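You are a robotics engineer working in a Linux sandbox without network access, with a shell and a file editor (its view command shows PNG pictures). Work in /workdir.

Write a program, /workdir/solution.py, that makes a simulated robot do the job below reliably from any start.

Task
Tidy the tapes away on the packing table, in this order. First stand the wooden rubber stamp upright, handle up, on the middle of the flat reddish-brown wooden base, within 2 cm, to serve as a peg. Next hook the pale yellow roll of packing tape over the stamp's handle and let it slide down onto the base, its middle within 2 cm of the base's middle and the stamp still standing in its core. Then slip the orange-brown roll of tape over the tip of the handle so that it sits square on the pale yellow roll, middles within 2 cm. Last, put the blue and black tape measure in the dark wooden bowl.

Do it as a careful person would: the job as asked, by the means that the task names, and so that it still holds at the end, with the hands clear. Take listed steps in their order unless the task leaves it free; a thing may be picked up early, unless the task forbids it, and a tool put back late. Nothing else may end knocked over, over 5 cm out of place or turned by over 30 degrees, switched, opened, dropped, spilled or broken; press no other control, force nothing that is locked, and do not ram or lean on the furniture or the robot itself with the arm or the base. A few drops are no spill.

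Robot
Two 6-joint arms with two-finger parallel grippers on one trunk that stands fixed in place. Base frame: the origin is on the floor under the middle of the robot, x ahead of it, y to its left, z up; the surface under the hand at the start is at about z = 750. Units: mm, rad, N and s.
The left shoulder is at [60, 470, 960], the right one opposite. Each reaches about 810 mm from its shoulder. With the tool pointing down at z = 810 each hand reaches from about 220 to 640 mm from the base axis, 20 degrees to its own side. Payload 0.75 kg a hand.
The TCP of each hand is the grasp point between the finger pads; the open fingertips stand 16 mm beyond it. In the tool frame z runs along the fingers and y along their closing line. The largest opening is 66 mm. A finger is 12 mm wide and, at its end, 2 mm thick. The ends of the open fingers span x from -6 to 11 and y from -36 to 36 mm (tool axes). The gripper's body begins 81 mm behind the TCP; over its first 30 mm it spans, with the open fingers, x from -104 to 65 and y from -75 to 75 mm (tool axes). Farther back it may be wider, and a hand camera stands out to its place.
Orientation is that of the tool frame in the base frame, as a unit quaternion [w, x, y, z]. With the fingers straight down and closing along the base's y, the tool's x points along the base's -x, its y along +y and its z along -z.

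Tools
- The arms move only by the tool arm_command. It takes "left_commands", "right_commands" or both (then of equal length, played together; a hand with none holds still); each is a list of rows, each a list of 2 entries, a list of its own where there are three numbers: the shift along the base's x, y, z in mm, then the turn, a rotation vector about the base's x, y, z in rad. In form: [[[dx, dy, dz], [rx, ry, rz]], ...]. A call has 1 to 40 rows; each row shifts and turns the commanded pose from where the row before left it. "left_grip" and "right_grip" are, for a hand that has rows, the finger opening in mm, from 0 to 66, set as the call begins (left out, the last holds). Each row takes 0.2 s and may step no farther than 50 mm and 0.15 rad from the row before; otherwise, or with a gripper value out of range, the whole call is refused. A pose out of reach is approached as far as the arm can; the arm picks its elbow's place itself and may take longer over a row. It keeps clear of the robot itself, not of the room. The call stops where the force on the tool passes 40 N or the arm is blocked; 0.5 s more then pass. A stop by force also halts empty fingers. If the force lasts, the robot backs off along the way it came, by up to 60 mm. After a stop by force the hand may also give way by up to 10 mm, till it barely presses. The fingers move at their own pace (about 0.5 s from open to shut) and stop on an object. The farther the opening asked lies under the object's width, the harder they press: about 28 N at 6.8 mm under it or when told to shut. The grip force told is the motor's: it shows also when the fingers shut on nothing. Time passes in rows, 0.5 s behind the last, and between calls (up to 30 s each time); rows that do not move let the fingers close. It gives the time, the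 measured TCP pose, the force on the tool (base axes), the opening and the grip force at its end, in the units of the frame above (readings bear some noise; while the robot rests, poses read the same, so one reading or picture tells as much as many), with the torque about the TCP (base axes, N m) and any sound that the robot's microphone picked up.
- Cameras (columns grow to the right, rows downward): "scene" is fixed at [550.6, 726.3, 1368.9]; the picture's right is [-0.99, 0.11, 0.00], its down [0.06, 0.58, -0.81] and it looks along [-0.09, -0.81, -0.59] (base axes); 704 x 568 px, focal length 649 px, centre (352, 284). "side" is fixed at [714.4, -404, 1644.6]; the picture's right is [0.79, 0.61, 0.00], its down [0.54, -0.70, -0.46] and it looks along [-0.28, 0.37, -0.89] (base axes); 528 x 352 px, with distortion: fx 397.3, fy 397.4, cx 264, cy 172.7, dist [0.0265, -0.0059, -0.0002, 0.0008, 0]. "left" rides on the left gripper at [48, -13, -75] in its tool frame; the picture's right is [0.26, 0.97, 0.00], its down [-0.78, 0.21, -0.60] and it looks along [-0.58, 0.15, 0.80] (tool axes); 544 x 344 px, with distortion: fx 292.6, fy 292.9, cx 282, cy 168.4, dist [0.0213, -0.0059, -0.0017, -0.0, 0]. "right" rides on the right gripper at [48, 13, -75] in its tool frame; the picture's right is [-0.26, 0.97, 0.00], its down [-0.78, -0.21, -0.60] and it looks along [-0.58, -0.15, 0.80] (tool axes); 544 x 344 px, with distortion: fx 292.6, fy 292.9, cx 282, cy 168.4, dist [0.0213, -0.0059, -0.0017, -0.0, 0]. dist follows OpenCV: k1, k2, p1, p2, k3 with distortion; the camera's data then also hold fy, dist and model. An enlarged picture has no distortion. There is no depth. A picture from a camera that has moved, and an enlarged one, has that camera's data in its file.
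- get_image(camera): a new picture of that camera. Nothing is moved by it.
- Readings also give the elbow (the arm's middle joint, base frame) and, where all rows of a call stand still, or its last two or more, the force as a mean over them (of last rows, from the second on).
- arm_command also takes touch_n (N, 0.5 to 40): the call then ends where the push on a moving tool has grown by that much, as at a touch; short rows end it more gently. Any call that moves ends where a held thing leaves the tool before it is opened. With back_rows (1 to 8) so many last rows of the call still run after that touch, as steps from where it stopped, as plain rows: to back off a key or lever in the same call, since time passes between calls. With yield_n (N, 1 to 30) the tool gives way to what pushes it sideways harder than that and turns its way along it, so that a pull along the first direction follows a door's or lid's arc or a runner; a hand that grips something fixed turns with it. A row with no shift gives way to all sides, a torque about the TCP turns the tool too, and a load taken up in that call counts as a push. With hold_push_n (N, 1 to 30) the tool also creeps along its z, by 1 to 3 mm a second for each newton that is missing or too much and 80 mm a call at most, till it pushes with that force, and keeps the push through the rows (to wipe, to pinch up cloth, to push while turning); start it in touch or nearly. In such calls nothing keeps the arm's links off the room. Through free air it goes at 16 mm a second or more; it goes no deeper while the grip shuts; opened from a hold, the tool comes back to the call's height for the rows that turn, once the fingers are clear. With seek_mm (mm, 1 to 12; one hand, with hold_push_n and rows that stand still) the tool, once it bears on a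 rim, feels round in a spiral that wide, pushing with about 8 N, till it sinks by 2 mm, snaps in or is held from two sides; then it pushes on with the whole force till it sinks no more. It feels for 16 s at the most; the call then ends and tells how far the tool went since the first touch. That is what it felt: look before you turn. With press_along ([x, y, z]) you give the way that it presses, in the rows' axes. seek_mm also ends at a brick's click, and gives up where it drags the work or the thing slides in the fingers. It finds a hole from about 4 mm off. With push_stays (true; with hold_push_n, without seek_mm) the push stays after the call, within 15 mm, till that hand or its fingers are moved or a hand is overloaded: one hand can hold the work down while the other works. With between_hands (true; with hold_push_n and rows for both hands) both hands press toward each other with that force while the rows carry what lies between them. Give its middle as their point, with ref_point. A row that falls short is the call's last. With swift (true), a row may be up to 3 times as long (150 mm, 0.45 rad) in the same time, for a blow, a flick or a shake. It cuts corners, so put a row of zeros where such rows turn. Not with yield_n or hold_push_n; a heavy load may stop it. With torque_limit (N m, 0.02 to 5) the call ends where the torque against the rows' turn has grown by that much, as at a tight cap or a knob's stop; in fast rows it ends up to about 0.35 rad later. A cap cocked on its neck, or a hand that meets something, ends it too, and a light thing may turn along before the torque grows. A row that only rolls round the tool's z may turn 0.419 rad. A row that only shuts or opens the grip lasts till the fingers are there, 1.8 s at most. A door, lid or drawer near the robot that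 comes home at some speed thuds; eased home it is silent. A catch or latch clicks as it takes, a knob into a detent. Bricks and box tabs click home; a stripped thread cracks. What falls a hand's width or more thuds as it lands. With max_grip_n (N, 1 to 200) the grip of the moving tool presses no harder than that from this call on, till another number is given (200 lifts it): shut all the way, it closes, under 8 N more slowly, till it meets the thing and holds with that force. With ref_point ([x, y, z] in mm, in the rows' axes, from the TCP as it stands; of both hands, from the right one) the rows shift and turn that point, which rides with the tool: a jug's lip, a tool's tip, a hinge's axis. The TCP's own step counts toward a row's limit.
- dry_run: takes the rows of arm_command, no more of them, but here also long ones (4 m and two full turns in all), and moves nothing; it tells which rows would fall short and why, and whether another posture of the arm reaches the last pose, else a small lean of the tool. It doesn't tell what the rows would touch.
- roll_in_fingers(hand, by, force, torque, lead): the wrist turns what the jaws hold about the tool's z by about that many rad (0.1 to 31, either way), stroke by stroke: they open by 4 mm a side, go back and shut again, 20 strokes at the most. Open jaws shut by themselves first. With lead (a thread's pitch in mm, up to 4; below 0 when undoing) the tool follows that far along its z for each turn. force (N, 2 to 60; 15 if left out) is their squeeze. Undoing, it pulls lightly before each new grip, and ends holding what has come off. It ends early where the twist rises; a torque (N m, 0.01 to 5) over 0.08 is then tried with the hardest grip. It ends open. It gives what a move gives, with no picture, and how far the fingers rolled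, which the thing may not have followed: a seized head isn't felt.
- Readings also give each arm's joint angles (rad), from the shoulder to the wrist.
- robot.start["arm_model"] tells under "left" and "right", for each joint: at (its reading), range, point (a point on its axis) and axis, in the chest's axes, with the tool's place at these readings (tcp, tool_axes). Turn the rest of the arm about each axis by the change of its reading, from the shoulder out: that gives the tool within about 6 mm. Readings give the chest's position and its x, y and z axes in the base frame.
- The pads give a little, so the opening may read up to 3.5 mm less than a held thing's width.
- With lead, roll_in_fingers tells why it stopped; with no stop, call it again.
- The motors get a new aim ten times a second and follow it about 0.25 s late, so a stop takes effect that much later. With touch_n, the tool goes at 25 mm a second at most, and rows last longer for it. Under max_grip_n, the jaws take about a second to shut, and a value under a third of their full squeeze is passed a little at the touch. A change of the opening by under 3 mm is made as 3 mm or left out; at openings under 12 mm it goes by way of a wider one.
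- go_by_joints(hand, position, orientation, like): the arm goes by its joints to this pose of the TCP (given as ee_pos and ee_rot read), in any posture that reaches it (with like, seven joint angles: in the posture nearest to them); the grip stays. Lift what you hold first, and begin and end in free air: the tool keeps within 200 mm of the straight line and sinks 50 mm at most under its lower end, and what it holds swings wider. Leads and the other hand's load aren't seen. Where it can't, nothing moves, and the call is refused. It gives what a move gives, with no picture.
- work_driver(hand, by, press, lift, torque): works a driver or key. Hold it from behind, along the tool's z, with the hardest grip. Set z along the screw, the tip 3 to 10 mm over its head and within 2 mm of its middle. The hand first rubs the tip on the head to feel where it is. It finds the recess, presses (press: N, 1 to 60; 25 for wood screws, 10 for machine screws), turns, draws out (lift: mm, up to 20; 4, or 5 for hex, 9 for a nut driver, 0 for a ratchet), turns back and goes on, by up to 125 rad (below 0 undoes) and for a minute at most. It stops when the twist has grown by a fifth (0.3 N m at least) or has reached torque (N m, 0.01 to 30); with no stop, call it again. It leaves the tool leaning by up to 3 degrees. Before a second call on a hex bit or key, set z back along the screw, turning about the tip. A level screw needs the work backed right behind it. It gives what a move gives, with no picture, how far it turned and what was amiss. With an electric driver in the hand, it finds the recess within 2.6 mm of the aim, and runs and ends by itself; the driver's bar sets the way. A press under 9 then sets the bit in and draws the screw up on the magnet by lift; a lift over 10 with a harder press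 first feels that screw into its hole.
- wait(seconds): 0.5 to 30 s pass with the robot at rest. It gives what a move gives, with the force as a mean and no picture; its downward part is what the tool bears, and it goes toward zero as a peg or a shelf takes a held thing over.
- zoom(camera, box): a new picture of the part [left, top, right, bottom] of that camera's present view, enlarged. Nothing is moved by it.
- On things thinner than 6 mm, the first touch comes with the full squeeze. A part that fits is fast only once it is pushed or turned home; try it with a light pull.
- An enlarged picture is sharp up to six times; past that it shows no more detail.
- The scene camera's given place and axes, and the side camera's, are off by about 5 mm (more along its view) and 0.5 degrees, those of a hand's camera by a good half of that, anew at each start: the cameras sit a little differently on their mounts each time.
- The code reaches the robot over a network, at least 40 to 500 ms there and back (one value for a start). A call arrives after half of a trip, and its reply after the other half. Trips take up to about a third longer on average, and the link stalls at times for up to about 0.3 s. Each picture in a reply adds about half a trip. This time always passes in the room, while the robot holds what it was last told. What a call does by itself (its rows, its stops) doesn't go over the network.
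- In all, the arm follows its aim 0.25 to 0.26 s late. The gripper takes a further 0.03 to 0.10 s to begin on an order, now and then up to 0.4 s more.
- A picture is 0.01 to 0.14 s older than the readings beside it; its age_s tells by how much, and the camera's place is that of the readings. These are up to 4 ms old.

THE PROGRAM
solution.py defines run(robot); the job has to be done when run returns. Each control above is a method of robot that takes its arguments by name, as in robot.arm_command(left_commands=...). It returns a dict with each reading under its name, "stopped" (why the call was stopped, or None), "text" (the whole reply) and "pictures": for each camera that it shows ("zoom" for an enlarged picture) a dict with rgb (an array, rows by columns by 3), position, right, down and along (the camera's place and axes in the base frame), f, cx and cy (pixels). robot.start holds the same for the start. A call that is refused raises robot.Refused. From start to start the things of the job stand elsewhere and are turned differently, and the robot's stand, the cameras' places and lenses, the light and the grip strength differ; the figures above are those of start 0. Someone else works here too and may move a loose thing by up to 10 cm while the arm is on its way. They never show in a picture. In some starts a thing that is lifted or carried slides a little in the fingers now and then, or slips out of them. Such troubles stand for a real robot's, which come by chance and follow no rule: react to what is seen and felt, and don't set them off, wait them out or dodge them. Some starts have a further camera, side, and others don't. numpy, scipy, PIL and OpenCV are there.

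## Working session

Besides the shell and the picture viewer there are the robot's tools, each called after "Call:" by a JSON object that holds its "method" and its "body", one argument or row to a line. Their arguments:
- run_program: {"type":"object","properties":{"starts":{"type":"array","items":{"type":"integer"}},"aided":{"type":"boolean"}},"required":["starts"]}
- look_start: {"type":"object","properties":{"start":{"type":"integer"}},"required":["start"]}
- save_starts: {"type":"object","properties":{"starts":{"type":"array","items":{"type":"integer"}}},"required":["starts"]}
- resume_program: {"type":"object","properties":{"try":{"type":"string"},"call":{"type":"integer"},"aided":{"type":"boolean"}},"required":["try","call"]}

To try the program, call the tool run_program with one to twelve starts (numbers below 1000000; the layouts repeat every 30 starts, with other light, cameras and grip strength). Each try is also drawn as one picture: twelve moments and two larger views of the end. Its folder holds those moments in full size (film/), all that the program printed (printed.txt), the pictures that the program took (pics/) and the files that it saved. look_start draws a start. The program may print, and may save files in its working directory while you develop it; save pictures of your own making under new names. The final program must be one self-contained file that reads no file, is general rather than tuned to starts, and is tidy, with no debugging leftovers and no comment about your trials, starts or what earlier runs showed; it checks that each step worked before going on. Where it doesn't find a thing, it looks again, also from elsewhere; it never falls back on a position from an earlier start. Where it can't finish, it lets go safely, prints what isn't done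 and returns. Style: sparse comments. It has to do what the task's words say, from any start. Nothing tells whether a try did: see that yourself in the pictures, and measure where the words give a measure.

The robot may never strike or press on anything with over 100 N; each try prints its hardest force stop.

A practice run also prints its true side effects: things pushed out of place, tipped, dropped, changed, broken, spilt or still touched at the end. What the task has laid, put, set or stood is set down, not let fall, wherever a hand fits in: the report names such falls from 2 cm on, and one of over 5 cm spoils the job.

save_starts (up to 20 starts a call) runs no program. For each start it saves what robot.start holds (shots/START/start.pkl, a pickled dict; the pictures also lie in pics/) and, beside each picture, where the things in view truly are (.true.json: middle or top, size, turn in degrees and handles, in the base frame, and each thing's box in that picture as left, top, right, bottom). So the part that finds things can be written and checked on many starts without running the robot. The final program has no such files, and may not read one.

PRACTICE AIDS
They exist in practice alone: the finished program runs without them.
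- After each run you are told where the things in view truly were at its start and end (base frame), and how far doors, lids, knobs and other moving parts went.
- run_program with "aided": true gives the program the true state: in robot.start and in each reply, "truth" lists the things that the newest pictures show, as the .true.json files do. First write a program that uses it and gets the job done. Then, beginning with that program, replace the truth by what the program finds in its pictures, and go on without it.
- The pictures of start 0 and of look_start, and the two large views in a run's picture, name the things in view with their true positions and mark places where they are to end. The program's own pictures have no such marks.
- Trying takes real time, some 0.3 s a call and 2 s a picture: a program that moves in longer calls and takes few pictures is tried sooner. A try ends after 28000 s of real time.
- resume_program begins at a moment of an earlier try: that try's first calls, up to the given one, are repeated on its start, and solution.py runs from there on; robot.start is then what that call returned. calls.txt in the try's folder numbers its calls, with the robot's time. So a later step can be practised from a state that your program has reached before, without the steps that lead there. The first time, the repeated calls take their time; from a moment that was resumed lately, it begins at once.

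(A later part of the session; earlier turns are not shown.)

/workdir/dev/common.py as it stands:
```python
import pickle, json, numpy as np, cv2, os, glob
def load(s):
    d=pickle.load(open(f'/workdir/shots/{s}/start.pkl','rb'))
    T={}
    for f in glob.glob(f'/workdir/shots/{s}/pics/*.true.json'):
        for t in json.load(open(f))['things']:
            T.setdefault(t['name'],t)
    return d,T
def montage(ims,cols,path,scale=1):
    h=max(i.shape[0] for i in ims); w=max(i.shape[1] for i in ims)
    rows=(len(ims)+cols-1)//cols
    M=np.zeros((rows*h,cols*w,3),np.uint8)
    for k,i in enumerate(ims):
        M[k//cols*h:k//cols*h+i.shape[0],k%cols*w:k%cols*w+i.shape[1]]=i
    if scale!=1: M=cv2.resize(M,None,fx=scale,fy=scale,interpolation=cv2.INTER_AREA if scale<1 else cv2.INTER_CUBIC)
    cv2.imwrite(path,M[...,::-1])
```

View /workdir/dev/a.png

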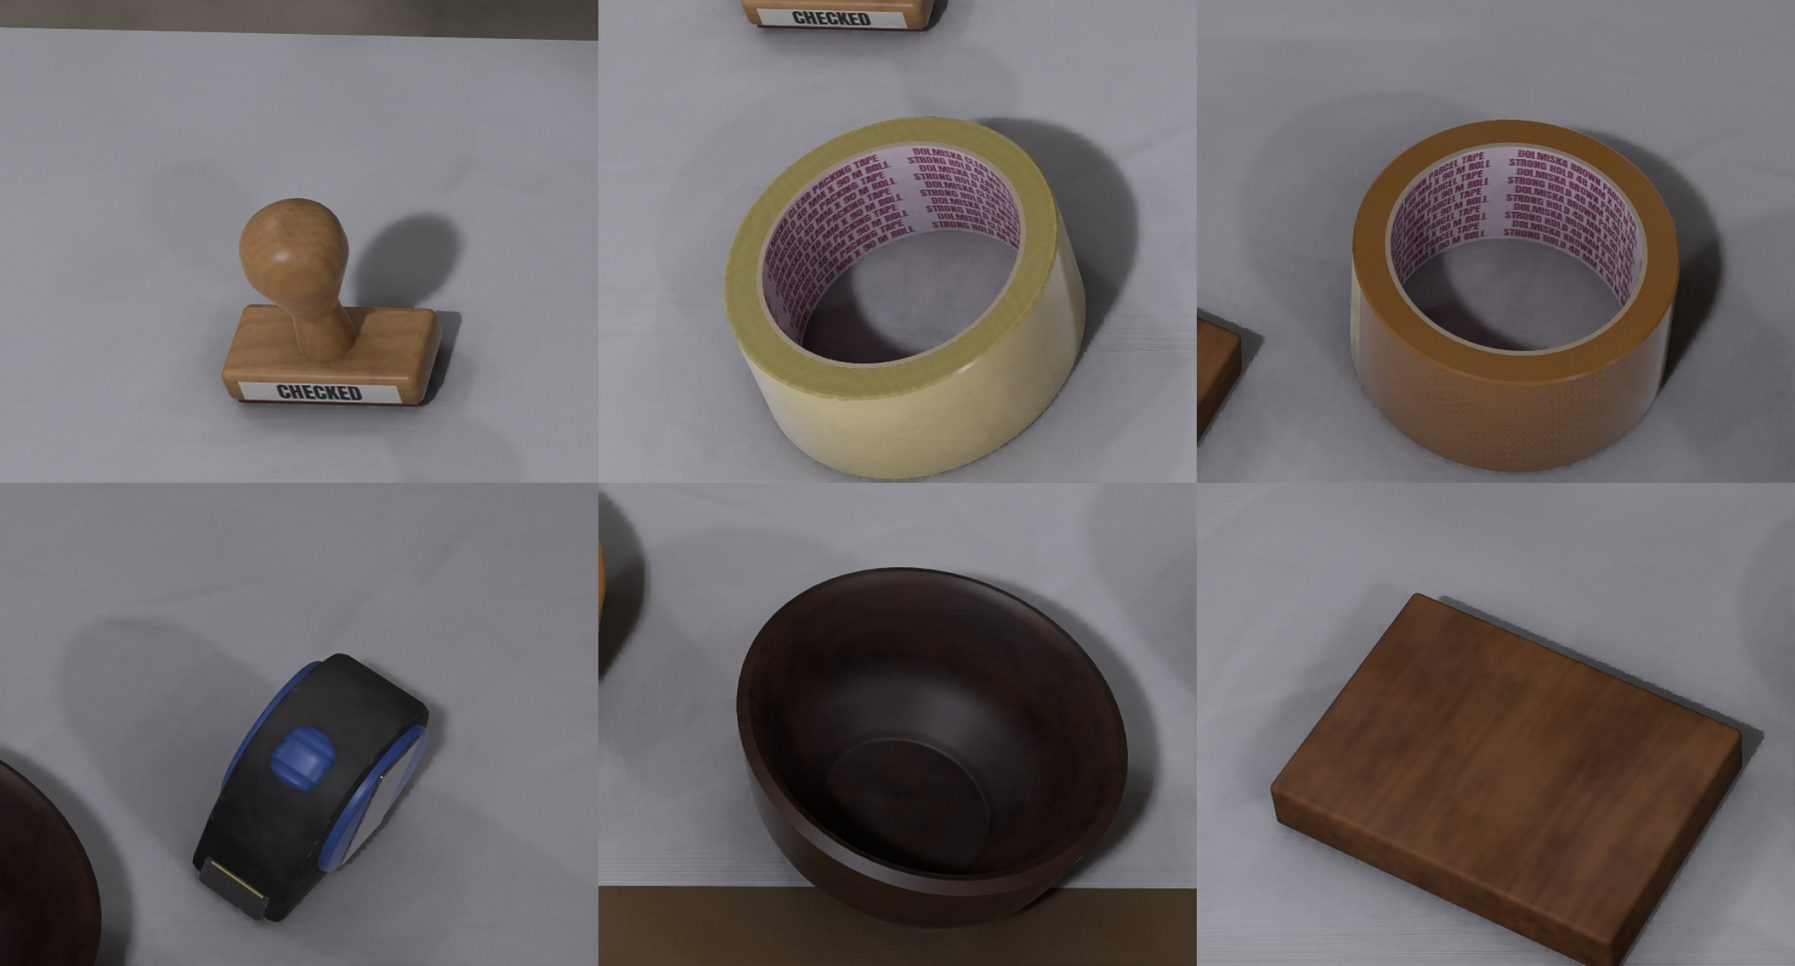

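```bash
cd /workdir; cat > dev/lib0.py <<'E'
import numpy as np, pickle
from scipy.spatial.transform import Rotation as Rot
np.set_printoptions(precision=1,suppress=True,linewidth=200)
SH={'left':np.array([60,470,960.]),'right':np.array([60,-470,960.])}
def quat(q): return Rot.from_quat([q[1],q[2],q[3],q[0]]).as_matrix()
def tool(az,lean):
    R0=np.diag([-1.,1,-1])
    return Rot.from_euler('z',az).as_matrix()@Rot.from_euler('y',-lean).as_matrix()@R0
class Arm:
    def __init__(s,robot,side,log):
        s.r=robot; s.side=side; s.log=log; s.read(robot.start); s.cp=s.p.copy(); s.cR=s.R.copy()
    def read(s,r):
        s.last=r; s.p=np.array(r[s.side+'_ee_pos']); s.R=quat(r[s.side+'_ee_rot']); s.F=np.array(r[s.side+'_force']); s.w=r[s.side+'_grip_width']
    def rows(s,rows,tag='',**k):
        r=s.r.arm_command(**{s.side+'_commands':[[list(map(float,a)),list(map(float,b))] for a,b in rows]},**k)
        for a,b in rows:
            s.cp=s.cp+a; s.cR=Rot.from_rotvec(b).as_matrix()@s.cR
        s.read(r)
        print(tag,'t',r['t'],'p',s.p,'p-cmd',s.p-s.cp,'rot',np.degrees(Rot.from_matrix(s.R@s.cR.T).as_rotvec()),'F',s.F,'w',s.w,r[s.side+'_gripper_force'],r['stopped'] or '')
        return r
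    def go(s,p,R=None,step=30,grip=None,tag='',rel=False,**k):
        if R is None: R=s.cR if not rel else s.R
        d=np.array(p)-(s.p if rel else s.cp); w=Rot.from_matrix(R@(s.R if rel else s.cR).T).as_rotvec()
        n=int(max(1,np.ceil(np.linalg.norm(d)/step),np.ceil(np.linalg.norm(w)/0.12)))
        if grip is not None: k[s.side+'_grip']=grip
        return s.rows([(d/n,w/n)]*n,tag,**k)
    def settle(s,p,R,n=3,tag=''):
        for i in range(n):
            if np.linalg.norm(s.p-p)<1: break
            s.go(p,R,rel=True,tag=tag+' fix')
    def pic(s,tag,cam=None):
        r=s.r.get_image(camera=cam or s.side)
        s.log.append(dict(tag=tag,side=s.side,pic=r['pictures'][cam or s.side],truth=r.get('truth'),read={k:v for k,v in s.last.items() if k not in('pictures','arm_model')}))
        return r
def proj(p,X):
    d=np.array(X,float)-p['position']
    z=d@p['along']
    return np.array([p['cx']+p['f']*(d@p['right'])/z, p['cy']+p['f']*(d@p['down'])/z]), z
def zoom(robot,cam,X,half,log,tag):
    sc=robot.start['pictures'][cam]; H,W=sc['rgb'].shape[:2]
    uv,z=proj(sc,X); h=half*sc['f']/z
    r=robot.zoom(camera=cam,box=[max(0,int(uv[0]-h)),max(0,int(uv[1]-h)),min(W,int(uv[0]+h)),min(H,int(uv[1]+h))])
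    log.append(dict(tag=tag,pic=r['pictures']['zoom'],truth=r.get('truth')))
    return r
def truth(r): return {t['name']:t for t in r['truth']}
E
cat > solution.py <<'E'
import sys; sys.path.insert(0,'/workdir/dev')
from lib0 import *
def run(robot):
    log=[]
    T=truth(robot.start)
    a=Arm(robot,'right',log)
    c=np.array(T['packing tape roll']['centre'])
    az=np.arctan2(*(c-SH['right'])[[1,0]]); R=tool(az,np.radians(20))
    g=c+44*R[:,1]; g[2]=795
    a.go(g+[0,0,120],R,tag='hover',grip=36)
    for i in range(2): a.rows([(np.zeros(3),np.zeros(3))],'zero')
    a.pic('hover')
    for ax in range(3):
        for sgn in (1,1,1,1,-1,-1,-1,-1):
            a.go(a.cp+np.eye(3)[ax]*2.5*sgn,tag='step%d %d'%(ax,sgn))
    a.go(g+[0,0,50],tag='low'); a.settle(g+[0,0,50],R); a.pic('low')
    a.go(a.cp-[0,0,50],step=10,tag='down'); a.pic('down')
    zoom(robot,'scene',g+[0,0,30],100,log,'down')
    a.go(a.cp,grip=0,tag='close'); a.go(a.cp,tag='close');  r=a.pic('closed'); print(truth(r)['packing tape roll'])
    a.go(a.cp+[0,0,100],step=15,tag='lift'); r=a.pic('lifted'); print(truth(r)['packing tape roll'])
    zoom(robot,'scene',g+[0,0,130],100,log,'lifted')
    pickle.dump(log,open('log.pkl','wb'))
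E
```

```text
(no output)
```

Call:
{"method": "run_program", "body": {
  "starts": [11],
  "aided": true
}}

```text
start 11: the program ran to its end; ended at 45 s after 42 calls; force stops 0; side effects: packing tape is still touched; picture: runs/005_start11/film.png
truly, at the start (base frame, mm): rubber stamp middle [448.0, -274.0, 789.0], turned 90.0 degrees; sanded display base middle [425.0, -20.0, 760.0], turned -130.0 degrees; packing tape roll middle [411.0, -158.0, 774.0], turned -89.0 degrees; brown parcel tape roll middle [427.0, 128.0, 774.0], turned 76.0 degrees; tape measure middle [465.0, 364.0, 783.0], turned 66.0 degrees; wood bowl top [578.0, 342.0, 757.0], turned 85.0 degrees; dark wooden bowl middle [578.0, 342.0, 778.0], turned 85.0 degrees; dark red pen middle [577.0, 63.0, 757.0], turned 78.0 degrees; white wrapping sheet middle [697.0, -119.0, 751.0], its own corners [[767.0, -359.0, 751.0], [886.0, 44.0, 751.0], [627.0, 121.0, 752.0], [508.0, -282.0, 750.0]], 100% lying open; carving wrapped in paper middle [624.0, -364.0, 766.0], turned 174.0 degrees; white wrapping sheet middle [706.0, -128.0, 751.0], its own corners [[786.0, -364.0, 751.0], [888.0, 43.0, 751.0], [626.0, 108.0, 751.0], [524.0, -299.0, 750.0]], 100% lying open
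truly, at the end (base frame, mm): rubber stamp middle [448.0, -274.0, 789.0], turned 90.0 degrees; sanded display base middle [425.0, -20.0, 760.0], turned -130.0 degrees; packing tape roll middle [406.0, -156.0, 854.0], turned -83.0 degrees; brown parcel tape roll middle [427.0, 128.0, 774.0], turned 76.0 degrees; tape measure middle [465.0, 364.0, 783.0], turned 66.0 degrees; wood bowl top [578.0, 342.0, 757.0], turned 85.0 degrees; dark red pen middle [577.0, 63.0, 757.0], turned 78.0 degrees; white wrapping sheet middle [697.0, -119.0, 751.0], its own corners [[767.0, -359.0, 751.0], [886.0, 44.0, 751.0], [627.0, 121.0, 752.0], [508.0, -282.0, 750.0]], 100% lying open; white wrapping sheet middle [706.0, -128.0, 751.0], its own corners [[786.0, -364.0, 751.0], [888.0, 43.0, 751.0], [626.0, 108.0, 751.0], [524.0, -299.0, 750.0]], 100% lying open; white wrapping sheet middle [715.0, -122.0, 750.0], its own corners [[805.0, -355.0, 750.0], [889.0, 57.0, 750.0], [625.0, 111.0, 750.0], [541.0, -301.0, 750.0]], 100% lying open; carving wrapped in paper middle [624.0, -364.0, 766.0], turned 174.0 degrees; white wrapping sheet middle [722.0, -128.0, 750.0], its own corners [[822.0, -357.0, 750.0], [888.0, 58.0, 750.0], [622.0, 101.0, 750.0], [556.0, -314.0, 750.0]], 100% lying open; dark wooden bowl middle [578.0, 342.0, 778.0], turned 85.0 degrees
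 p-cmd [-2.  -0.3 -0.1] rot [0.2 0.7 0.2] F [ 0.1 -0.5  0.1] w 36.0 0.0 
step1 -1 t 19.4 p [ 380.2 -118.4  914.8] p-cmd [-1.6  1.7 -0.2] rot [0.2 0.7 0.2] F [4.5 6.6 1.7] w 36.0 0.0 
step1 -1 t 20.4 p [ 380.6 -121.9  911.7] p-cmd [-1.2  0.7 -3.3] rot [-0.2  0.9  0.1] F [8.5 9.4 0.9] w 36.0 0.1 
step1 -1 t 21.5 p [ 379.7 -124.7  908.9] p-cmd [-2.1  0.4 -6.1] rot [-0.5  1.2  0.1] F [ 8.4 11.4  1.2] w 36.0 0.1 
step2 1 t 22.6 p [ 379.9 -125.1  908.8] p-cmd [-1.9  0.  -8.7] rot [-0.5  1.2  0.1] F [ 8.2 10.7 -3.3] w 36.0 0.0 
step2 1 t 23.6 p [ 378.9 -126.6  908.3] p-cmd [ -2.9  -1.5 -11.7] rot [-0.7  1.6  0.1] F [ 1.1  2.4 -6.8] w 36.0 0.2 
step2 1 t 24.7 p [ 378.3 -127.   908.5] p-cmd [ -3.5  -1.9 -14. ] rot [-1.   1.7  0.1] F [ 1.2  2.3 -8.1] w 36.0 0.1 
step2 1 t 25.7 p [ 378.3 -127.2  909.9] p-cmd [ -3.5  -2.1 -15.1] rot [-1.2  1.9  0.1] F [ -1.5  -0.4 -10.4] w 36.0 0.1 
step2 -1 t 26.8 p [ 378.7 -127.2  910.5] p-cmd [ -3.1  -2.1 -12. ] rot [-1.1  1.9  0.1] F [ 3.   5.2 -5.2] w 36.0 0.0 
step2 -1 t 27.9 p [ 379.8 -126.3  910.9] p-cmd [-2.  -1.2 -9.1] rot [-0.8  1.6  0.1] F [ 3.2  5.1 -2.8] w 36.0 0.1 
step2 -1 t 28.9 p [ 380.8 -125.3  911.9] p-cmd [-1.  -0.2 -5.6] rot [-0.5  1.2  0.1] F [ 7.5  8.3 -0.5] w 36.0 0.1 
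step2 -1 t 30.0 p [ 381.6 -124.4  911.8] p-cmd [-0.2  0.7 -3.2] rot [-0.1  1.   0.2] F [7.8 9.7 2.5] w 36.0 0.1 
low t 31.5 p [ 382.4 -124.5  852.7] p-cmd [0.6 0.6 7.7] rot [0.7 0.3 0.4] F [2.4 2.3 5.9] w 36.0 0.1 
 fix t 32.6 p [ 383.3 -125.6  845. ] p-cmd [2.2 0.1 7.7] rot [1.  0.2 0.2] F [2.7 2.4 6.3] w 36.0 0.0 
 fix t 33.7 p [ 381.3 -125.8  843.9] p-cmd [ 1.7 -0.6  6.6] rot [1.  0.2 0.3] F [-2.4 -2.8  3.7] w 36.0 0.1 
 fix t 34.8 p [ 380.5 -125.2  843.5] p-cmd [ 0.4 -0.6  5.1] rot [0.9 0.2 0.4] F [-1.8 -2.3  1.8] w 36.0 0.1 
down t 37.1 p [ 380.7 -124.1  795.8] p-cmd [0.6 0.5 7.4] rot [0.8 0.1 0.4] F [2.9 2.  6. ] w 36.0 0.1 
close t 39.5 p [ 380.8 -124.4  795.1] p-cmd [0.7 0.2 6.7] rot [1.  0.1 0.4] F [0.5 1.8 7.8] w 12.4 32.7 
close t 40.6 p [ 380.8 -124.4  795.1] p-cmd [0.7 0.2 6.7] rot [1.1 0.2 0.2] F [-3.5 -2.5  3.9] w 12.4 33.2 
{'name': 'packing tape roll', 'centre': [408.0, -146.0, 775.0], 'size': [99.0, 98.0, 48.0], 'yaw': -82.0, 'tilt': 2, 'foot_top_z': [749.0, 801.0]}
lift t 43.3 p [ 376.  -129.8  871.6] p-cmd [ -4.1  -5.2 -16.8] rot [-1.2  2.4 -0. ] F [ -0.4  -1.4 -11.9] w 12.1 33.3 
{'name': 'packing tape roll', 'centre': [406.0, -156.0, 854.0], 'size': [99.0, 98.0, 48.0], 'yaw': -83.0, 'tilt': 4, 'foot_top_z': [826.0, 881.0]}
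```

```bash
cd /workdir; head -18 runs/005_start11/printed.txt; cd dev; python3 -c "
from common import *
o=pickle.load(open('../runs/005_start11/log.pkl','rb'))
montage([r['pic']['rgb'] for r in o if r['pic']['rgb'].shape[0]==344]+[cv2.resize(r['pic']['rgb'],(426,344)) for r in o if r['pic']['rgb'].shape[0]!=344],3,'a.png',1.15)"
```

```text
hover t 2.1 p [ 380.2 -126.5  906.9] p-cmd [-1.6 -1.4 -8.1] rot [-0.8  1.5  0.1] F [11.  11.8 -0.9] w 36.0 0.0 
zero t 3.2 p [ 380.3 -126.7  906.5] p-cmd [-1.5 -1.6 -8.5] rot [-0.6  1.4  0.1] F [ 9.9 12.2 -1.8] w 36.0 0.1 
zero t 4.2 p [ 380.2 -126.9  906.5] p-cmd [-1.6 -1.8 -8.5] rot [-0.6  1.4  0.1] F [ 9.4 11.6 -1.7] w 36.0 0.0 
step0 1 t 5.8 p [ 380.6 -127.4  906.5] p-cmd [-3.7 -2.3 -8.5] rot [-0.6  1.4  0.1] F [ 1.3  2.4 -3.8] w 36.0 0.0 
step0 1 t 6.8 p [ 382.7 -128.3  907.4] p-cmd [-4.1 -3.2 -7.6] rot [-0.5  1.3  0.2] F [-6.  -5.  -6.6] w 36.0 0.1 
step0 1 t 7.8 p [ 386.5 -126.6  911.9] p-cmd [-2.8 -1.5 -3.1] rot [0.  0.9 0.3] F [-8.6 -7.4 -4. ] w 36.0 0.0 
step0 1 t 8.9 p [ 389.2 -126.7  914.4] p-cmd [-2.6 -1.6 -0.6] rot [0.1 0.8 0.3] F [ -8.7 -10.5  -3.9] w 36.0 0.1 
step0 -1 t 10.0 p [ 389.4 -126.5  914.7] p-cmd [ 0.1 -1.4 -0.3] rot [0.1 0.7 0.3] F [-0.5 -1.6 -0.3] w 36.0 0.1 
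step0 -1 t 11.0 p [ 388.  -125.1  914.4] p-cmd [ 1.2  0.  -0.6] rot [0.2 0.8 0.2] F [5.9 6.8 1.4] w 36.0 0.1 
step0 -1 t 12.1 p [ 384.6 -125.9  911.2] p-cmd [ 0.3 -0.8 -3.8] rot [-0.2  1.1  0.2] F [9.  9.3 2.2] w 36.0 0.2 
step0 -1 t 13.2 p [ 381.9 -125.5  909.3] p-cmd [ 0.1 -0.4 -5.7] rot [-0.3  1.2  0.1] F [9.3 9.7 0.7] w 36.0 0.0 
step1 1 t 14.2 p [ 381.  -125.   909.3] p-cmd [-0.8 -2.4 -5.7] rot [-0.3  1.2  0.1] F [ 2.7  2.  -1.7] w 36.0 0.1 
step1 1 t 15.2 p [ 379.8 -123.6  909.5] p-cmd [-2.  -3.5 -5.5] rot [-0.3  1.2  0.1] F [-6.9 -7.3 -4.8] w 36.0 0.0 
step1 1 t 16.3 p [ 379.8 -120.8  912. ] p-cmd [-2.  -3.2 -3. ] rot [-0.   1.   0.2] F [ -7.7 -10.5  -3.2] w 36.0 0.1 
step1 1 t 17.3 p [ 379.8 -117.9  914.7] p-cmd [-2.  -2.8 -0.3] rot [0.2 0.7 0.2] F [ -8.2 -10.7  -2.4] w 36.0 0.2 
step1 -1 t 18.4 p [ 379.8 -117.9  914.9] p-cmd [-2.  -0.3 -0.1] rot [0.2 0.7 0.2] F [ 0.1 -0.5  0.1] w 36.0 0.0 
step1 -1 t 19.4 p [ 380.2 -118.4  914.8] p-cmd [-1.6  1.7 -0.2] rot [0.2 0.7 0.2] F [4.5 6.6 1.7] w 36.0 0.0 
step1 -1 t 20.4 p [ 380.6 -121.9  911.7] p-cmd [-1.2  0.7 -3.3] rot [-0.2  0.9  0.1] F [8.5 9.4 0.9] w 36.0 0.1 
```

View /workdir/dev/a.png

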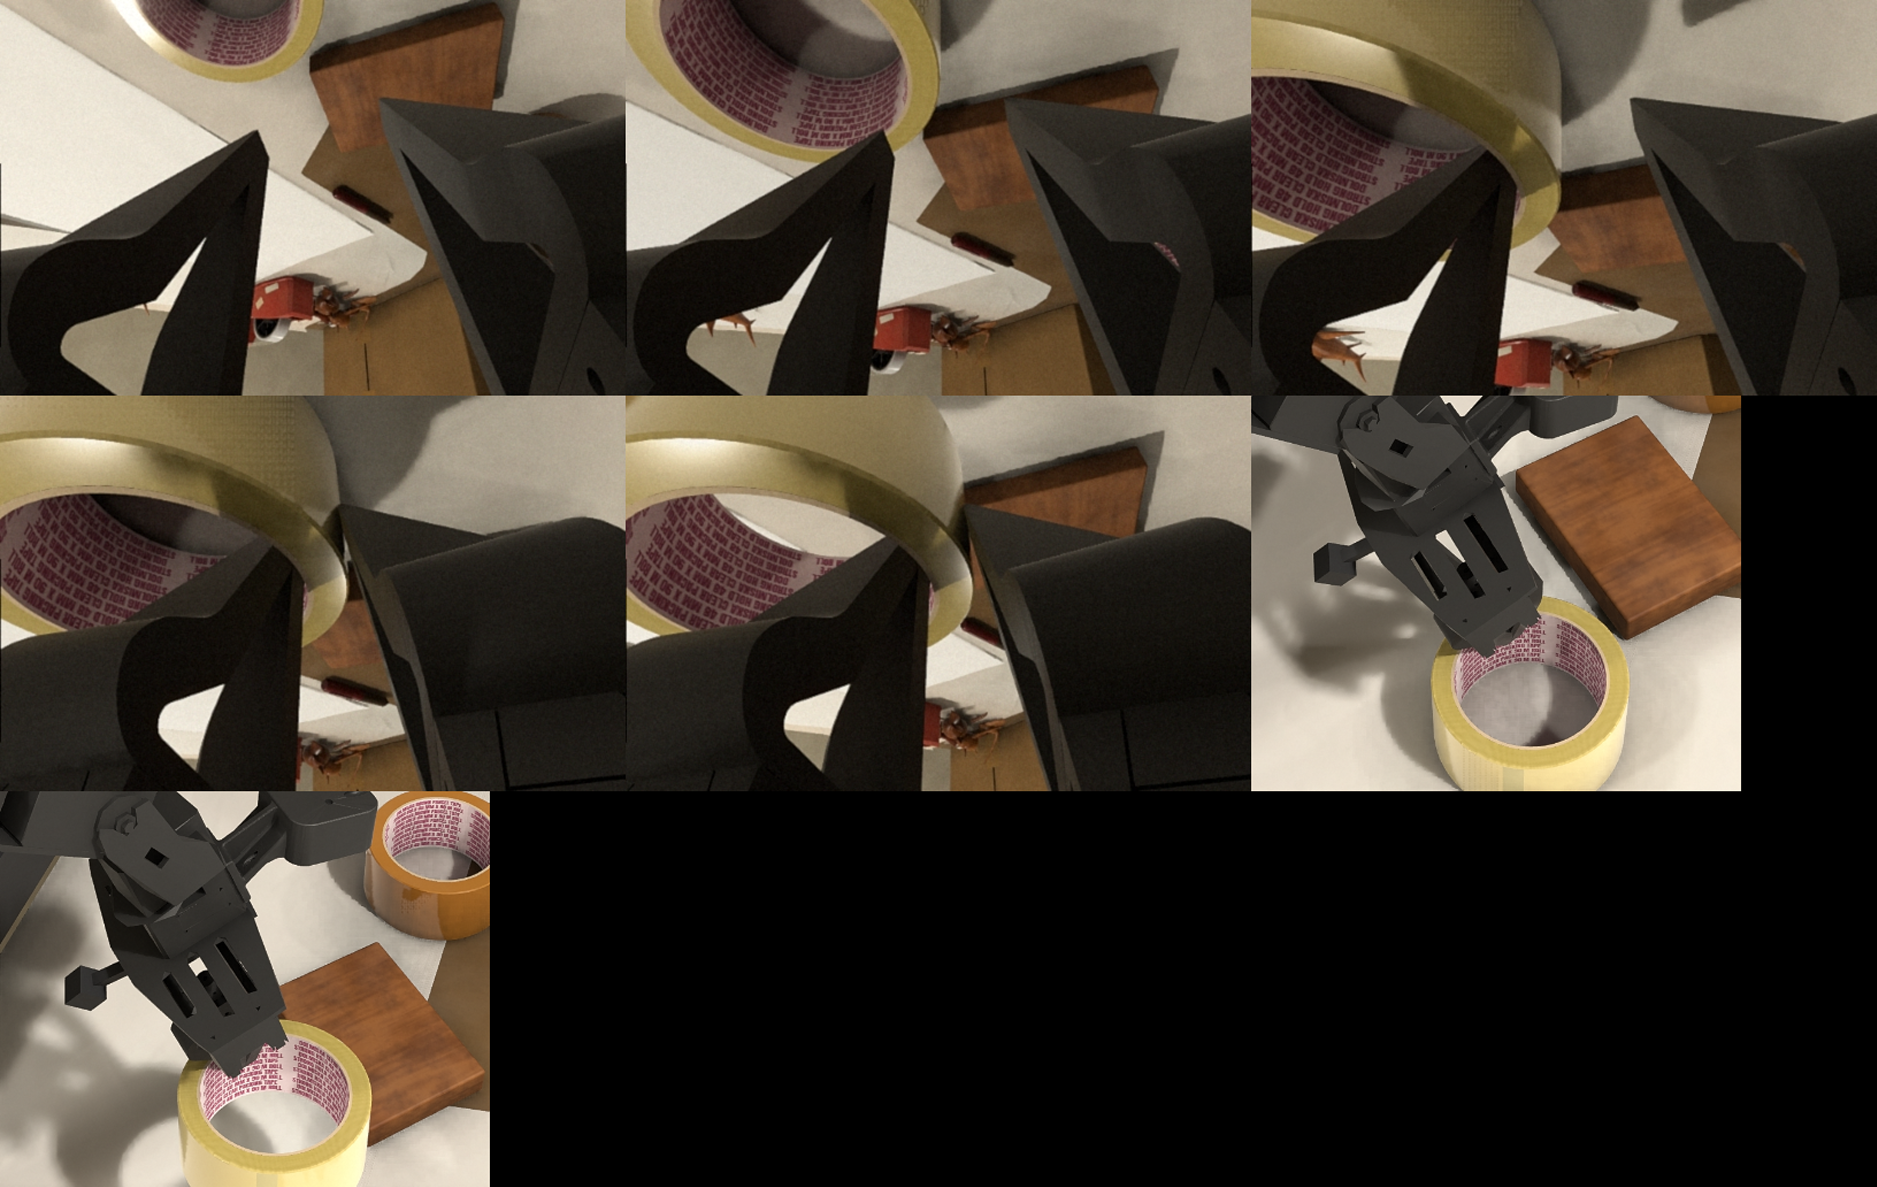

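```bash
cd /workdir; cat > solution.py <<'E'
import sys; sys.path.insert(0,'/workdir/dev')
from lib0 import *
def run(robot):
    log=[]
    T=truth(robot.start)
    for n in ['rubber stamp','packing tape roll','brown parcel tape roll','tape measure','dark wooden bowl','sanded display base']:
        if n in T: zoom(robot,'scene',T[n]['centre'],80 if n[0] in 'sd' else 65,log,n)
    arms={s:Arm(robot,s,log) for s in SH}
    for s,a in arms.items():
        try: zoom(robot,'scene',a.p+[0,0,50],110,log,'hand'+s); log[-1]['pose']=(a.p,a.R)
        except robot.Refused: pass
    for s,a in arms.items():
        sg=1 if s=='left' else -1
        a.go([300,sg*470,1050],tool(0,0))
    for s,names in (('right',['rubber stamp','packing tape roll','sanded display base']),('left',['sanded display base','brown parcel tape roll','tape measure','dark wooden bowl'])):
        a=arms[s]; sg=1 if s=='left' else -1
        for n in names:
            if n not in T: continue
            c=np.array(T[n]['centre']); d=c-SH[s]; az=np.arctan2(d[1],d[0]); D=np.hypot(*d[:2])
            for h in (170,100):
                back=0.45*(h+75)-48
                lean=np.arcsin(np.clip((D-back-540)/(200+h),0,0.7))
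                R=tool(az,lean)
                p=c-R[:,2]*h+R[:,0]*back; p[2]=max(p[2],870)
                a.go(p,R,tag=n); a.pic(n)
        a.go(a.cp+[0,0,100]); a.go([300,sg*470,1050],tool(0,0))
    pickle.dump(log,open('log.pkl','wb'))
E
```

```text
(no output)
```

Call:
{"method": "run_program", "body": {
  "starts": [4,28,35],
  "aided": true
}}

```text
start 4: the program ran to its end; ended at 65 s after 42 calls; force stops 0; side effects: none; picture: runs/006_start4/film.png
truly, at the start (base frame, mm): rubber stamp middle [364.0, -389.0, 789.0], turned 90.0 degrees; sanded display base middle [429.0, -21.0, 760.0], turned -75.0 degrees; packing tape roll middle [329.0, -177.0, 774.0], turned -89.0 degrees; brown parcel tape roll middle [359.0, 129.0, 774.0], turned -135.0 degrees; tape measure middle [467.0, 369.0, 783.0], turned -172.0 degrees; wood bowl top [555.0, 258.0, 757.0], turned -72.0 degrees; dark red pen middle [577.0, 13.0, 757.0], turned 78.0 degrees; dark wooden bowl middle [555.0, 258.0, 778.0], turned -72.0 degrees; white wrapping sheet middle [697.0, -169.0, 751.0], its own corners [[767.0, -409.0, 751.0], [886.0, -6.0, 751.0], [627.0, 71.0, 752.0], [508.0, -332.0, 750.0]], 100% lying open; white wrapping sheet middle [706.0, -178.0, 751.0], its own corners [[786.0, -414.0, 751.0], [888.0, -7.0, 751.0], [626.0, 58.0, 751.0], [524.0, -349.0, 750.0]], 100% lying open
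truly, at the end (base frame, mm): rubber stamp middle [364.0, -389.0, 789.0], turned 90.0 degrees; sanded display base middle [429.0, -21.0, 760.0], turned -75.0 degrees; packing tape roll middle [329.0, -177.0, 774.0], turned -89.0 degrees; brown parcel tape roll middle [359.0, 129.0, 774.0], turned -135.0 degrees; tape measure middle [467.0, 369.0, 783.0], turned -172.0 degrees; wood bowl top [555.0, 258.0, 757.0], turned -72.0 degrees; dark wooden bowl middle [555.0, 258.0, 778.0], turned -72.0 degrees; carving wrapped in paper middle [624.0, -414.0, 766.0], turned 174.0 degrees
 t 9.3 p [ 305.3  471.3 1054.8] p-cmd [5.3 1.3 4.8] rot [-0.6  0.5 -0.2] F [13.7  0.1  4.2] w 66.1 0.1 
 t 12.8 p [ 300.4 -469.2 1050.1] p-cmd [0.4 0.8 0.1] rot [ 0.5  0.3 -0. ] F [9.1 0.9 0.6] w 66.1 0.0 
rubber stamp t 14.7 p [ 302.7 -408.4  968.6] p-cmd [-1.1 -3.4  9.6] rot [ 1.  -0.3 -0.4] F [ 1.3 -0.5  6.7] w 66.1 0.0 
rubber stamp t 17.1 p [ 333.3 -397.9  898.8] p-cmd [-1.  -1.   9.8] rot [ 1.  -0.3 -0.2] F [ 3.4 -0.8  6.7] w 66.1 0.2 
packing tape roll t 20.2 p [ 285.1 -225.5  947.6] p-cmd [-1.8 -2.6  3.6] rot [ 0.8  0.4 -0.5] F [-8.3 -8.7 -4.6] w 66.1 0.0 
packing tape roll t 22.6 p [ 304.6 -204.3  881.4] p-cmd [-3.6 -4.6  7.4] rot [ 0.4  0.9 -0.2] F [ -9.5 -10.1   0.8] w 66.1 0.0 
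sanded display base t 25.6 p [385.5 -71.2 931.9] p-cmd [-4.  -2.1  1.9] rot [ 0.5  0.9 -0.4] F [-13.  -16.3  -4.9] w 66.1 0.1 
sanded display base t 27.9 p [401.9 -50.6 872.2] p-cmd [-5.4 -3.2  2.2] rot [ 0.1  1.  -0.2] F [ -8.4 -11.4   2. ] w 66.1 0.1 
 t 30.6 p [406.2 -45.  968.7] p-cmd [-1.1  2.4 -1.3] rot [ 0.4  0.9 -0.2] F [-16.3 -21.4  -8.8] w 66.1 0.1 
 t 34.7 p [ 297.8 -465.1 1054.1] p-cmd [-2.2  4.9  4.1] rot [0.8 0.1 0.3] F [11.4  1.   5.3] w 66.1 0.0 
sanded display base t 39.1 p [386.7  38.7 927.9] p-cmd [-1.6  5.6 -0. ] rot [-0.4  0.9  0.4] F [-15.8  20.6  -4.3] w 66.1 0.0 
sanded display base t 41.5 p [401.5  17.4 876. ] p-cmd [-0.5  2.5  6. ] rot [-0.6  0.7 -0.1] F [ 3.2 -4.2  5.6] w 66.1 0.0 
brown parcel tape roll t 44.8 p [318.6 173.1 936.6] p-cmd [ 0.6 -2.7 -7.4] rot [ 0.2  1.5 -0.3] F [ 10.4 -12.5  -1.2] w 66.1 0.1 
brown parcel tape roll t 47.3 p [332.6 156.6 878.6] p-cmd [-6.1  4.5  4.6] rot [-0.2  1.1 -0.2] F [-10.2  11.1   1.1] w 66.1 0.0 
tape measure t 50.9 p [401.9 382.2 946.5] p-cmd [-4.7 -1.8 -6.5] rot [-0.6  1.8 -0.3] F [-1.1  0.2 -9.2] w 66.1 0.1 
tape measure t 53.3 p [431.4 375.8 891.9] p-cmd [-5.8 -0.6  8.9] rot [-0.8  0.1  0. ] F [-5.2  0.4  3.2] w 66.1 0.1 
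dark wooden bowl t 56.2 p [494.  285.  952.1] p-cmd [-3.8  2.5  4.1] rot [-0.8  0.2  0.2] F [-16.7   7.6  -4.2] w 66.1 0.1 
dark wooden bowl t 58.6 p [520.9 272.1 883.3] p-cmd [-5.8  2.   5.3] rot [-0.6  0.8  0.2] F [-17.3   7.1   0.3] w 66.1 0.1 
 t 61.2 p [525.2 270.4 961.1] p-cmd [ -1.5   0.3 -16.9] rot [ 0.1  2.6 -0. ] F [-1.2 -0.8 -9.3] w 66.1 0.1 
 t 64.5 p [ 305.   467.4 1054. ] p-cmd [ 5.  -2.6  4. ] rot [-0.8  0.3 -0.1] F [13.6 -1.4  3.6] w 66.1 0.0

start 28: the program ran to its end; ended at 42 s after 42 calls; force stops 0; side effects: none; picture: runs/006_start28/film.png
truly, at the start (base frame, mm): rubber stamp middle [300.0, -372.0, 789.0], turned 90.0 degrees; sanded display base middle [334.0, -104.0, 760.0], turned 88.0 degrees; packing tape roll middle [355.0, -245.0, 774.0], turned 112.0 degrees; brown parcel tape roll middle [310.0, 58.0, 774.0], turned 16.0 degrees; tape measure middle [292.0, 311.0, 783.0], turned 82.0 degrees; wood bowl top [508.0, 166.0, 757.0], turned -24.0 degrees; dark wooden bowl middle [508.0, 166.0, 778.0], turned -24.0 degrees; dark red pen middle [527.0, -37.0, 757.0], turned 78.0 degrees; white wrapping sheet middle [647.0, -219.0, 751.0], its own corners [[717.0, -459.0, 751.0], [836.0, -56.0, 751.0], [577.0, 21.0, 752.0], [458.0, -382.0, 750.0]], 100% lying open; carving wrapped in paper middle [574.0, -464.0, 766.0], turned 174.0 degrees; white wrapping sheet middle [656.0, -228.0, 751.0], its own corners [[736.0, -464.0, 751.0], [838.0, -57.0, 751.0], [576.0, 8.0, 751.0], [474.0, -399.0, 750.0]], 100% lying open; white wrapping sheet middle [665.0, -222.0, 750.0], its own corners [[755.0, -455.0, 750.0], [839.0, -43.0, 750.0], [575.0, 11.0, 750.0], [491.0, -401.0, 750.0]], 100% lying open
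truly, at the end (base frame, mm): rubber stamp middle [300.0, -372.0, 789.0], turned 90.0 degrees; sanded display base middle [334.0, -104.0, 760.0], turned 88.0 degrees; packing tape roll middle [355.0, -245.0, 774.0], turned 112.0 degrees; brown parcel tape roll middle [310.0, 58.0, 774.0], turned 16.0 degrees; tape measure middle [292.0, 311.0, 783.0], turned 82.0 degrees; wood bowl top [508.0, 166.0, 757.0], turned -24.0 degrees; carving wrapped in paper middle [574.0, -464.0, 766.0], turned 174.0 degrees; pale pink wrapping sheet middle [582.0, -580.0, 755.0], its own corners [[703.0, -649.0, 751.0], [693.0, -493.0, 763.0], [462.0, -511.0, 758.0], [472.0, -665.0, 756.0]], 100% lying open; pale pink wrapping sheet middle [604.0, -611.0, 764.0], its own corners [[669.0, -735.0, 764.0], [695.0, -507.0, 776.0], [538.0, -488.0, 781.0], [513.0, -715.0, 750.0]], 100% lying open
 t 4.8 p [ 302.7  467.1 1055.3] p-cmd [ 2.7 -2.9  5.3] rot [-0.8  0.2  0. ] F [13.1 -0.5  5.6] w 65.9 0.0 
 t 7.0 p [ 302.8 -469.1 1051.3] p-cmd [2.8 0.9 1.3] rot [0.6 1.  0.1] F [12.2  0.   4.5] w 65.9 0.0 
rubber stamp t 8.6 p [ 242.2 -397.2  964. ] p-cmd [-0.2 -1.7  5. ] rot [ 0.6  0.6 -0.1] F [12.1  3.5  2.2] w 65.9 0.0 
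rubber stamp t 10.1 p [ 270.1 -384.3  898.5] p-cmd [-1.4 -0.7  9.5] rot [ 0.9 -0.6  0. ] F [ 1.  -1.   6.2] w 65.9 0.1 
packing tape roll t 11.6 p [ 301.5 -286.2  947.6] p-cmd [-4.  -3.4  3.6] rot [ 0.9 -0.1 -0.7] F [-8.6 -6.9 -2.3] w 65.9 0.0 
packing tape roll t 13.0 p [ 326.4 -266.3  880.6] p-cmd [-4.1 -2.7  6.6] rot [0.4 0.3 0. ] F [-6.3 -4.6  2.6] w 65.9 0.1 
sanded display base t 14.7 p [ 295.  -159.1  932. ] p-cmd [-1.7 -5.3  2. ] rot [ 0.6  0.4 -0.5] F [ -8.2 -11.5  -0.7] w 65.9 0.0 
sanded display base t 16.1 p [ 312.8 -133.8  873. ] p-cmd [-2.8 -5.2  3. ] rot [ 0.3  0.7 -0.2] F [ -8.2 -10.2   1.4] w 65.9 0.0 
 t 17.6 p [ 313.5 -131.1  954.7] p-cmd [ -2.1  -2.5 -15.3] rot [-1.   1.7  0.1] F [ 1.8  1.6 -8.3] w 65.9 0.1 
 t 20.6 p [ 299.5 -467.5 1047.8] p-cmd [-0.5  2.5 -2.2] rot [0.6 1.3 0.3] F [ 2.2  1.  -7.7] w 65.9 0.1 
sanded display base t 24.8 p [300.  -30.8 926.5] p-cmd [-0.6  3.2  2.9] rot [-0.4  1.   0.5] F [-11.1  23.3  -3.8] w 65.9 0.1 
sanded display base t 26.2 p [312.3 -55.8 877.2] p-cmd [0.6 1.5 7.2] rot [-0.5  0.9 -0.1] F [ 2.4 -5.4  5.4] w 65.9 0.0 
brown parcel tape roll t 28.5 p [276.2 109.3 940.5] p-cmd [-1.5 -1.9 -3.5] rot [ 0.2  1.6 -0.2] F [  7.9 -14.4  -1.3] w 65.9 0.0 
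brown parcel tape roll t 29.9 p [290.   88.5 881.5] p-cmd [-4.   4.2  7.5] rot [-0.   1.1  0.1] F [-8.3 13.8  0.3] w 65.9 0.1 
tape measure t 32.6 p [241.9 343.8 961.3] p-cmd [ 1.2 -2.4  8.3] rot [-0.8  0.9 -0.1] F [10.  -7.6  1.5] w 65.9 0.0 
tape measure t 34.0 p [266.7 329.4 898. ] p-cmd [ 0.1  1.  15. ] rot [-1.3 -0.1 -0. ] F [ 1.7 -0.5  6.5] w 65.9 0.0 
dark wooden bowl t 36.3 p [453.1 203.4 954.1] p-cmd [-3.4  2.4  6.1] rot [-1.1  0.8 -0.3] F [-14.2  10.4  -2.7] w 65.9 0.1 
dark wooden bowl t 37.7 p [477.8 187.3 884.2] p-cmd [-4.8  4.   6.2] rot [-0.6  1.1 -0.1] F [-16.5  10.3   0.2] w 65.9 0.0 
 t 39.2 p [481.6 184.3 961.1] p-cmd [ -1.    1.  -16.9] rot [ 0.4  2.8 -0.3] F [-0.8 -0.4 -8.5] w 65.9 0.1 
 t 42.2 p [ 303.2  467.8 1056.8] p-cmd [ 3.2 -2.2  6.8] rot [-1.1  0.1 -0.2] F [12.1 -1.1  4.6] w 65.9 0.0

start 35: the program ran to its end; ended at 60 s after 42 calls; force stops 0; side effects: none; picture: runs/006_start35/film.png
truly, at the start (base frame, mm): rubber stamp middle [425.0, -349.0, 789.0], turned 90.0 degrees; sanded display base middle [473.0, -58.0, 760.0], turned -81.0 degrees; packing tape roll middle [369.0, -189.0, 774.0], turned -101.0 degrees; brown parcel tape roll middle [421.0, 81.0, 774.0], turned -5.0 degrees; tape measure middle [340.0, 365.0, 783.0], turned -71.0 degrees; wood bowl top [520.0, 305.0, 757.0], turned -15.0 degrees; dark red pen middle [627.0, 13.0, 757.0], turned 78.0 degrees; carving wrapped in paper middle [674.0, -414.0, 766.0], turned 174.0 degrees; dark wooden bowl middle [520.0, 305.0, 778.0], turned -15.0 degrees; white wrapping sheet middle [747.0, -169.0, 751.0], its own corners [[817.0, -409.0, 751.0], [936.0, -6.0, 751.0], [677.0, 71.0, 752.0], [558.0, -332.0, 750.0]], 100% lying open
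truly, at the end (base frame, mm): rubber stamp middle [425.0, -349.0, 789.0], turned 90.0 degrees; sanded display base middle [473.0, -58.0, 760.0], turned -81.0 degrees; packing tape roll middle [369.0, -189.0, 774.0], turned -101.0 degrees; brown parcel tape roll middle [421.0, 81.0, 774.0], turned -5.0 degrees; tape measure middle [340.0, 365.0, 783.0], turned -71.0 degrees; wood bowl top [520.0, 305.0, 757.0], turned -15.0 degrees; dark wooden bowl middle [520.0, 305.0, 778.0], turned -15.0 degrees
 t 8.7 p [ 301.4  470.1 1052.4] p-cmd [1.4 0.1 2.4] rot [-0.6  0.8 -0.2] F [13.3 -0.2  7.9] w 65.9 0.0 
 t 11.7 p [ 303.7 -468.8 1053.8] p-cmd [3.7 1.2 3.8] rot [ 0.8 -0.1  0.1] F [10.3  0.   4.6] w 65.9 0.0 
rubber stamp t 13.8 p [ 362.2 -371.   964. ] p-cmd [-3.7 -2.4  5. ] rot [ 0.6  0.6 -0.5] F [-10.9  -3.8  -2. ] w 65.9 0.0 
rubber stamp t 16.1 p [ 395.6 -359.5  898.5] p-cmd [-0.2 -0.8  9.5] rot [ 0.9 -0.3 -0.2] F [3.1 0.7 6.4] w 65.9 0.0 
packing tape roll t 18.9 p [ 323.7 -236.3  939.1] p-cmd [ 0.8 -5.4 -4.9] rot [-0.4  1.7 -0.1] F [-0.8 -1.6 -7.8] w 65.9 0.1 
packing tape roll t 21.2 p [ 342.7 -214.5  879.1] p-cmd [-3.6 -4.8  5.1] rot [0.2 0.8 0. ] F [-9.4 -9.3  0.1] w 65.9 0.0 
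sanded display base t 23.8 p [ 429.3 -106.1  931.9] p-cmd [ 0.4 -4.1  1.9] rot [ 0.6  0.7 -0.3] F [-14.4 -15.3  -4. ] w 65.9 0.3 
sanded display base t 26.0 p [444.9 -86.6 872.6] p-cmd [-3.4 -3.9  2.6] rot [0.2 0.9 0. ] F [-15.9 -15.5   0.1] w 65.9 0.0 
 t 28.4 p [446.7 -83.8 949.1] p-cmd [ -1.6  -1.1 -20.9] rot [-0.9  2.2  0.1] F [-2.2 -1.9 -8.2] w 65.9 0.1 
 t 32.3 p [ 302.8 -468.4 1054.6] p-cmd [2.8 1.6 4.6] rot [ 0.9 -0.2  0.5] F [11.5  0.9  3.1] w 65.9 0.1 
sanded display base t 36.7 p [413.1  19.  914.5] p-cmd [-2.9  4.2 -1.1] rot [-0.1  1.1  0.3] F [-15.8  20.6  -4.1] w 65.9 0.1 
sanded display base t 38.8 p [432.9  -7.1 874.7] p-cmd [-1.8  1.9  4.7] rot [-0.4  0.7 -0.3] F [ 4.6 -4.6  5.2] w 65.9 0.1 
brown parcel tape roll t 41.6 p [377.4 123.7 931.5] p-cmd [ -1.3  -2.9 -12.5] rot [ 0.4  1.7 -0.1] F [ 13.8 -15.3  -0.2] w 65.9 0.0 
brown parcel tape roll t 43.8 p [393.  107.2 874.8] p-cmd [-7.1  3.7  0.8] rot [ 0.   1.2 -0. ] F [-14.3  13.9   0.2] w 65.9 0.1 
tape measure t 47.7 p [281.3 386.8 957.3] p-cmd [-0.4 -0.1  4.3] rot [-0.7  0.5  0. ] F [12.1 -5.1 -0.3] w 65.9 0.0 
tape measure t 49.9 p [309.1 377.  894.5] p-cmd [-2.1  1.2 11.5] rot [-1.1 -0.2  0.3] F [ 3.2 -0.6  7. ] w 65.9 0.0 
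dark wooden bowl t 52.8 p [457.3 327.2 949.7] p-cmd [-4.1  1.2  1.7] rot [-0.7  0.5 -0.1] F [-15.9   6.9  -4.3] w 65.9 0.1 
dark wooden bowl t 55.0 p [484.9 317.5 879.8] p-cmd [-6.2  2.1  1.8] rot [-0.5  0.9  0. ] F [-15.9   5.9   1.1] w 65.9 0.1 
 t 57.4 p [488.1 316.4 961.4] p-cmd [ -3.    1.  -16.6] rot [-0.   2.6 -0.1] F [-1.6  1.5 -8.4] w 65.9 0.1 
 t 60.1 p [ 304.8  470.6 1052.9] p-cmd [4.8 0.6 2.9] rot [-0.9  0.3  0. ] F [12.2 -0.6  4. ] w 65.9 0.2
```

```bash
cd /workdir/dev; python3 -c "
from common import *
o=pickle.load(open('../runs/006_start4/log.pkl','rb'))
montage([r['pic']['rgb'] for r in o if r['pic']['rgb'].shape[0]==344],4,'a.png',0.88)
ims=[]
for s in (4,28,35):
    o=pickle.load(open('../runs/006_start%d/log.pkl'%s,'rb'))
    ims+=[r['pic']['rgb'] for r in o if r['pic']['rgb'].shape[0]!=344 and r['tag'] in ('rubber stamp','tape measure','handright')]
montage(ims,3,'b.png',0.8)
"
```

```text
(no output)
```

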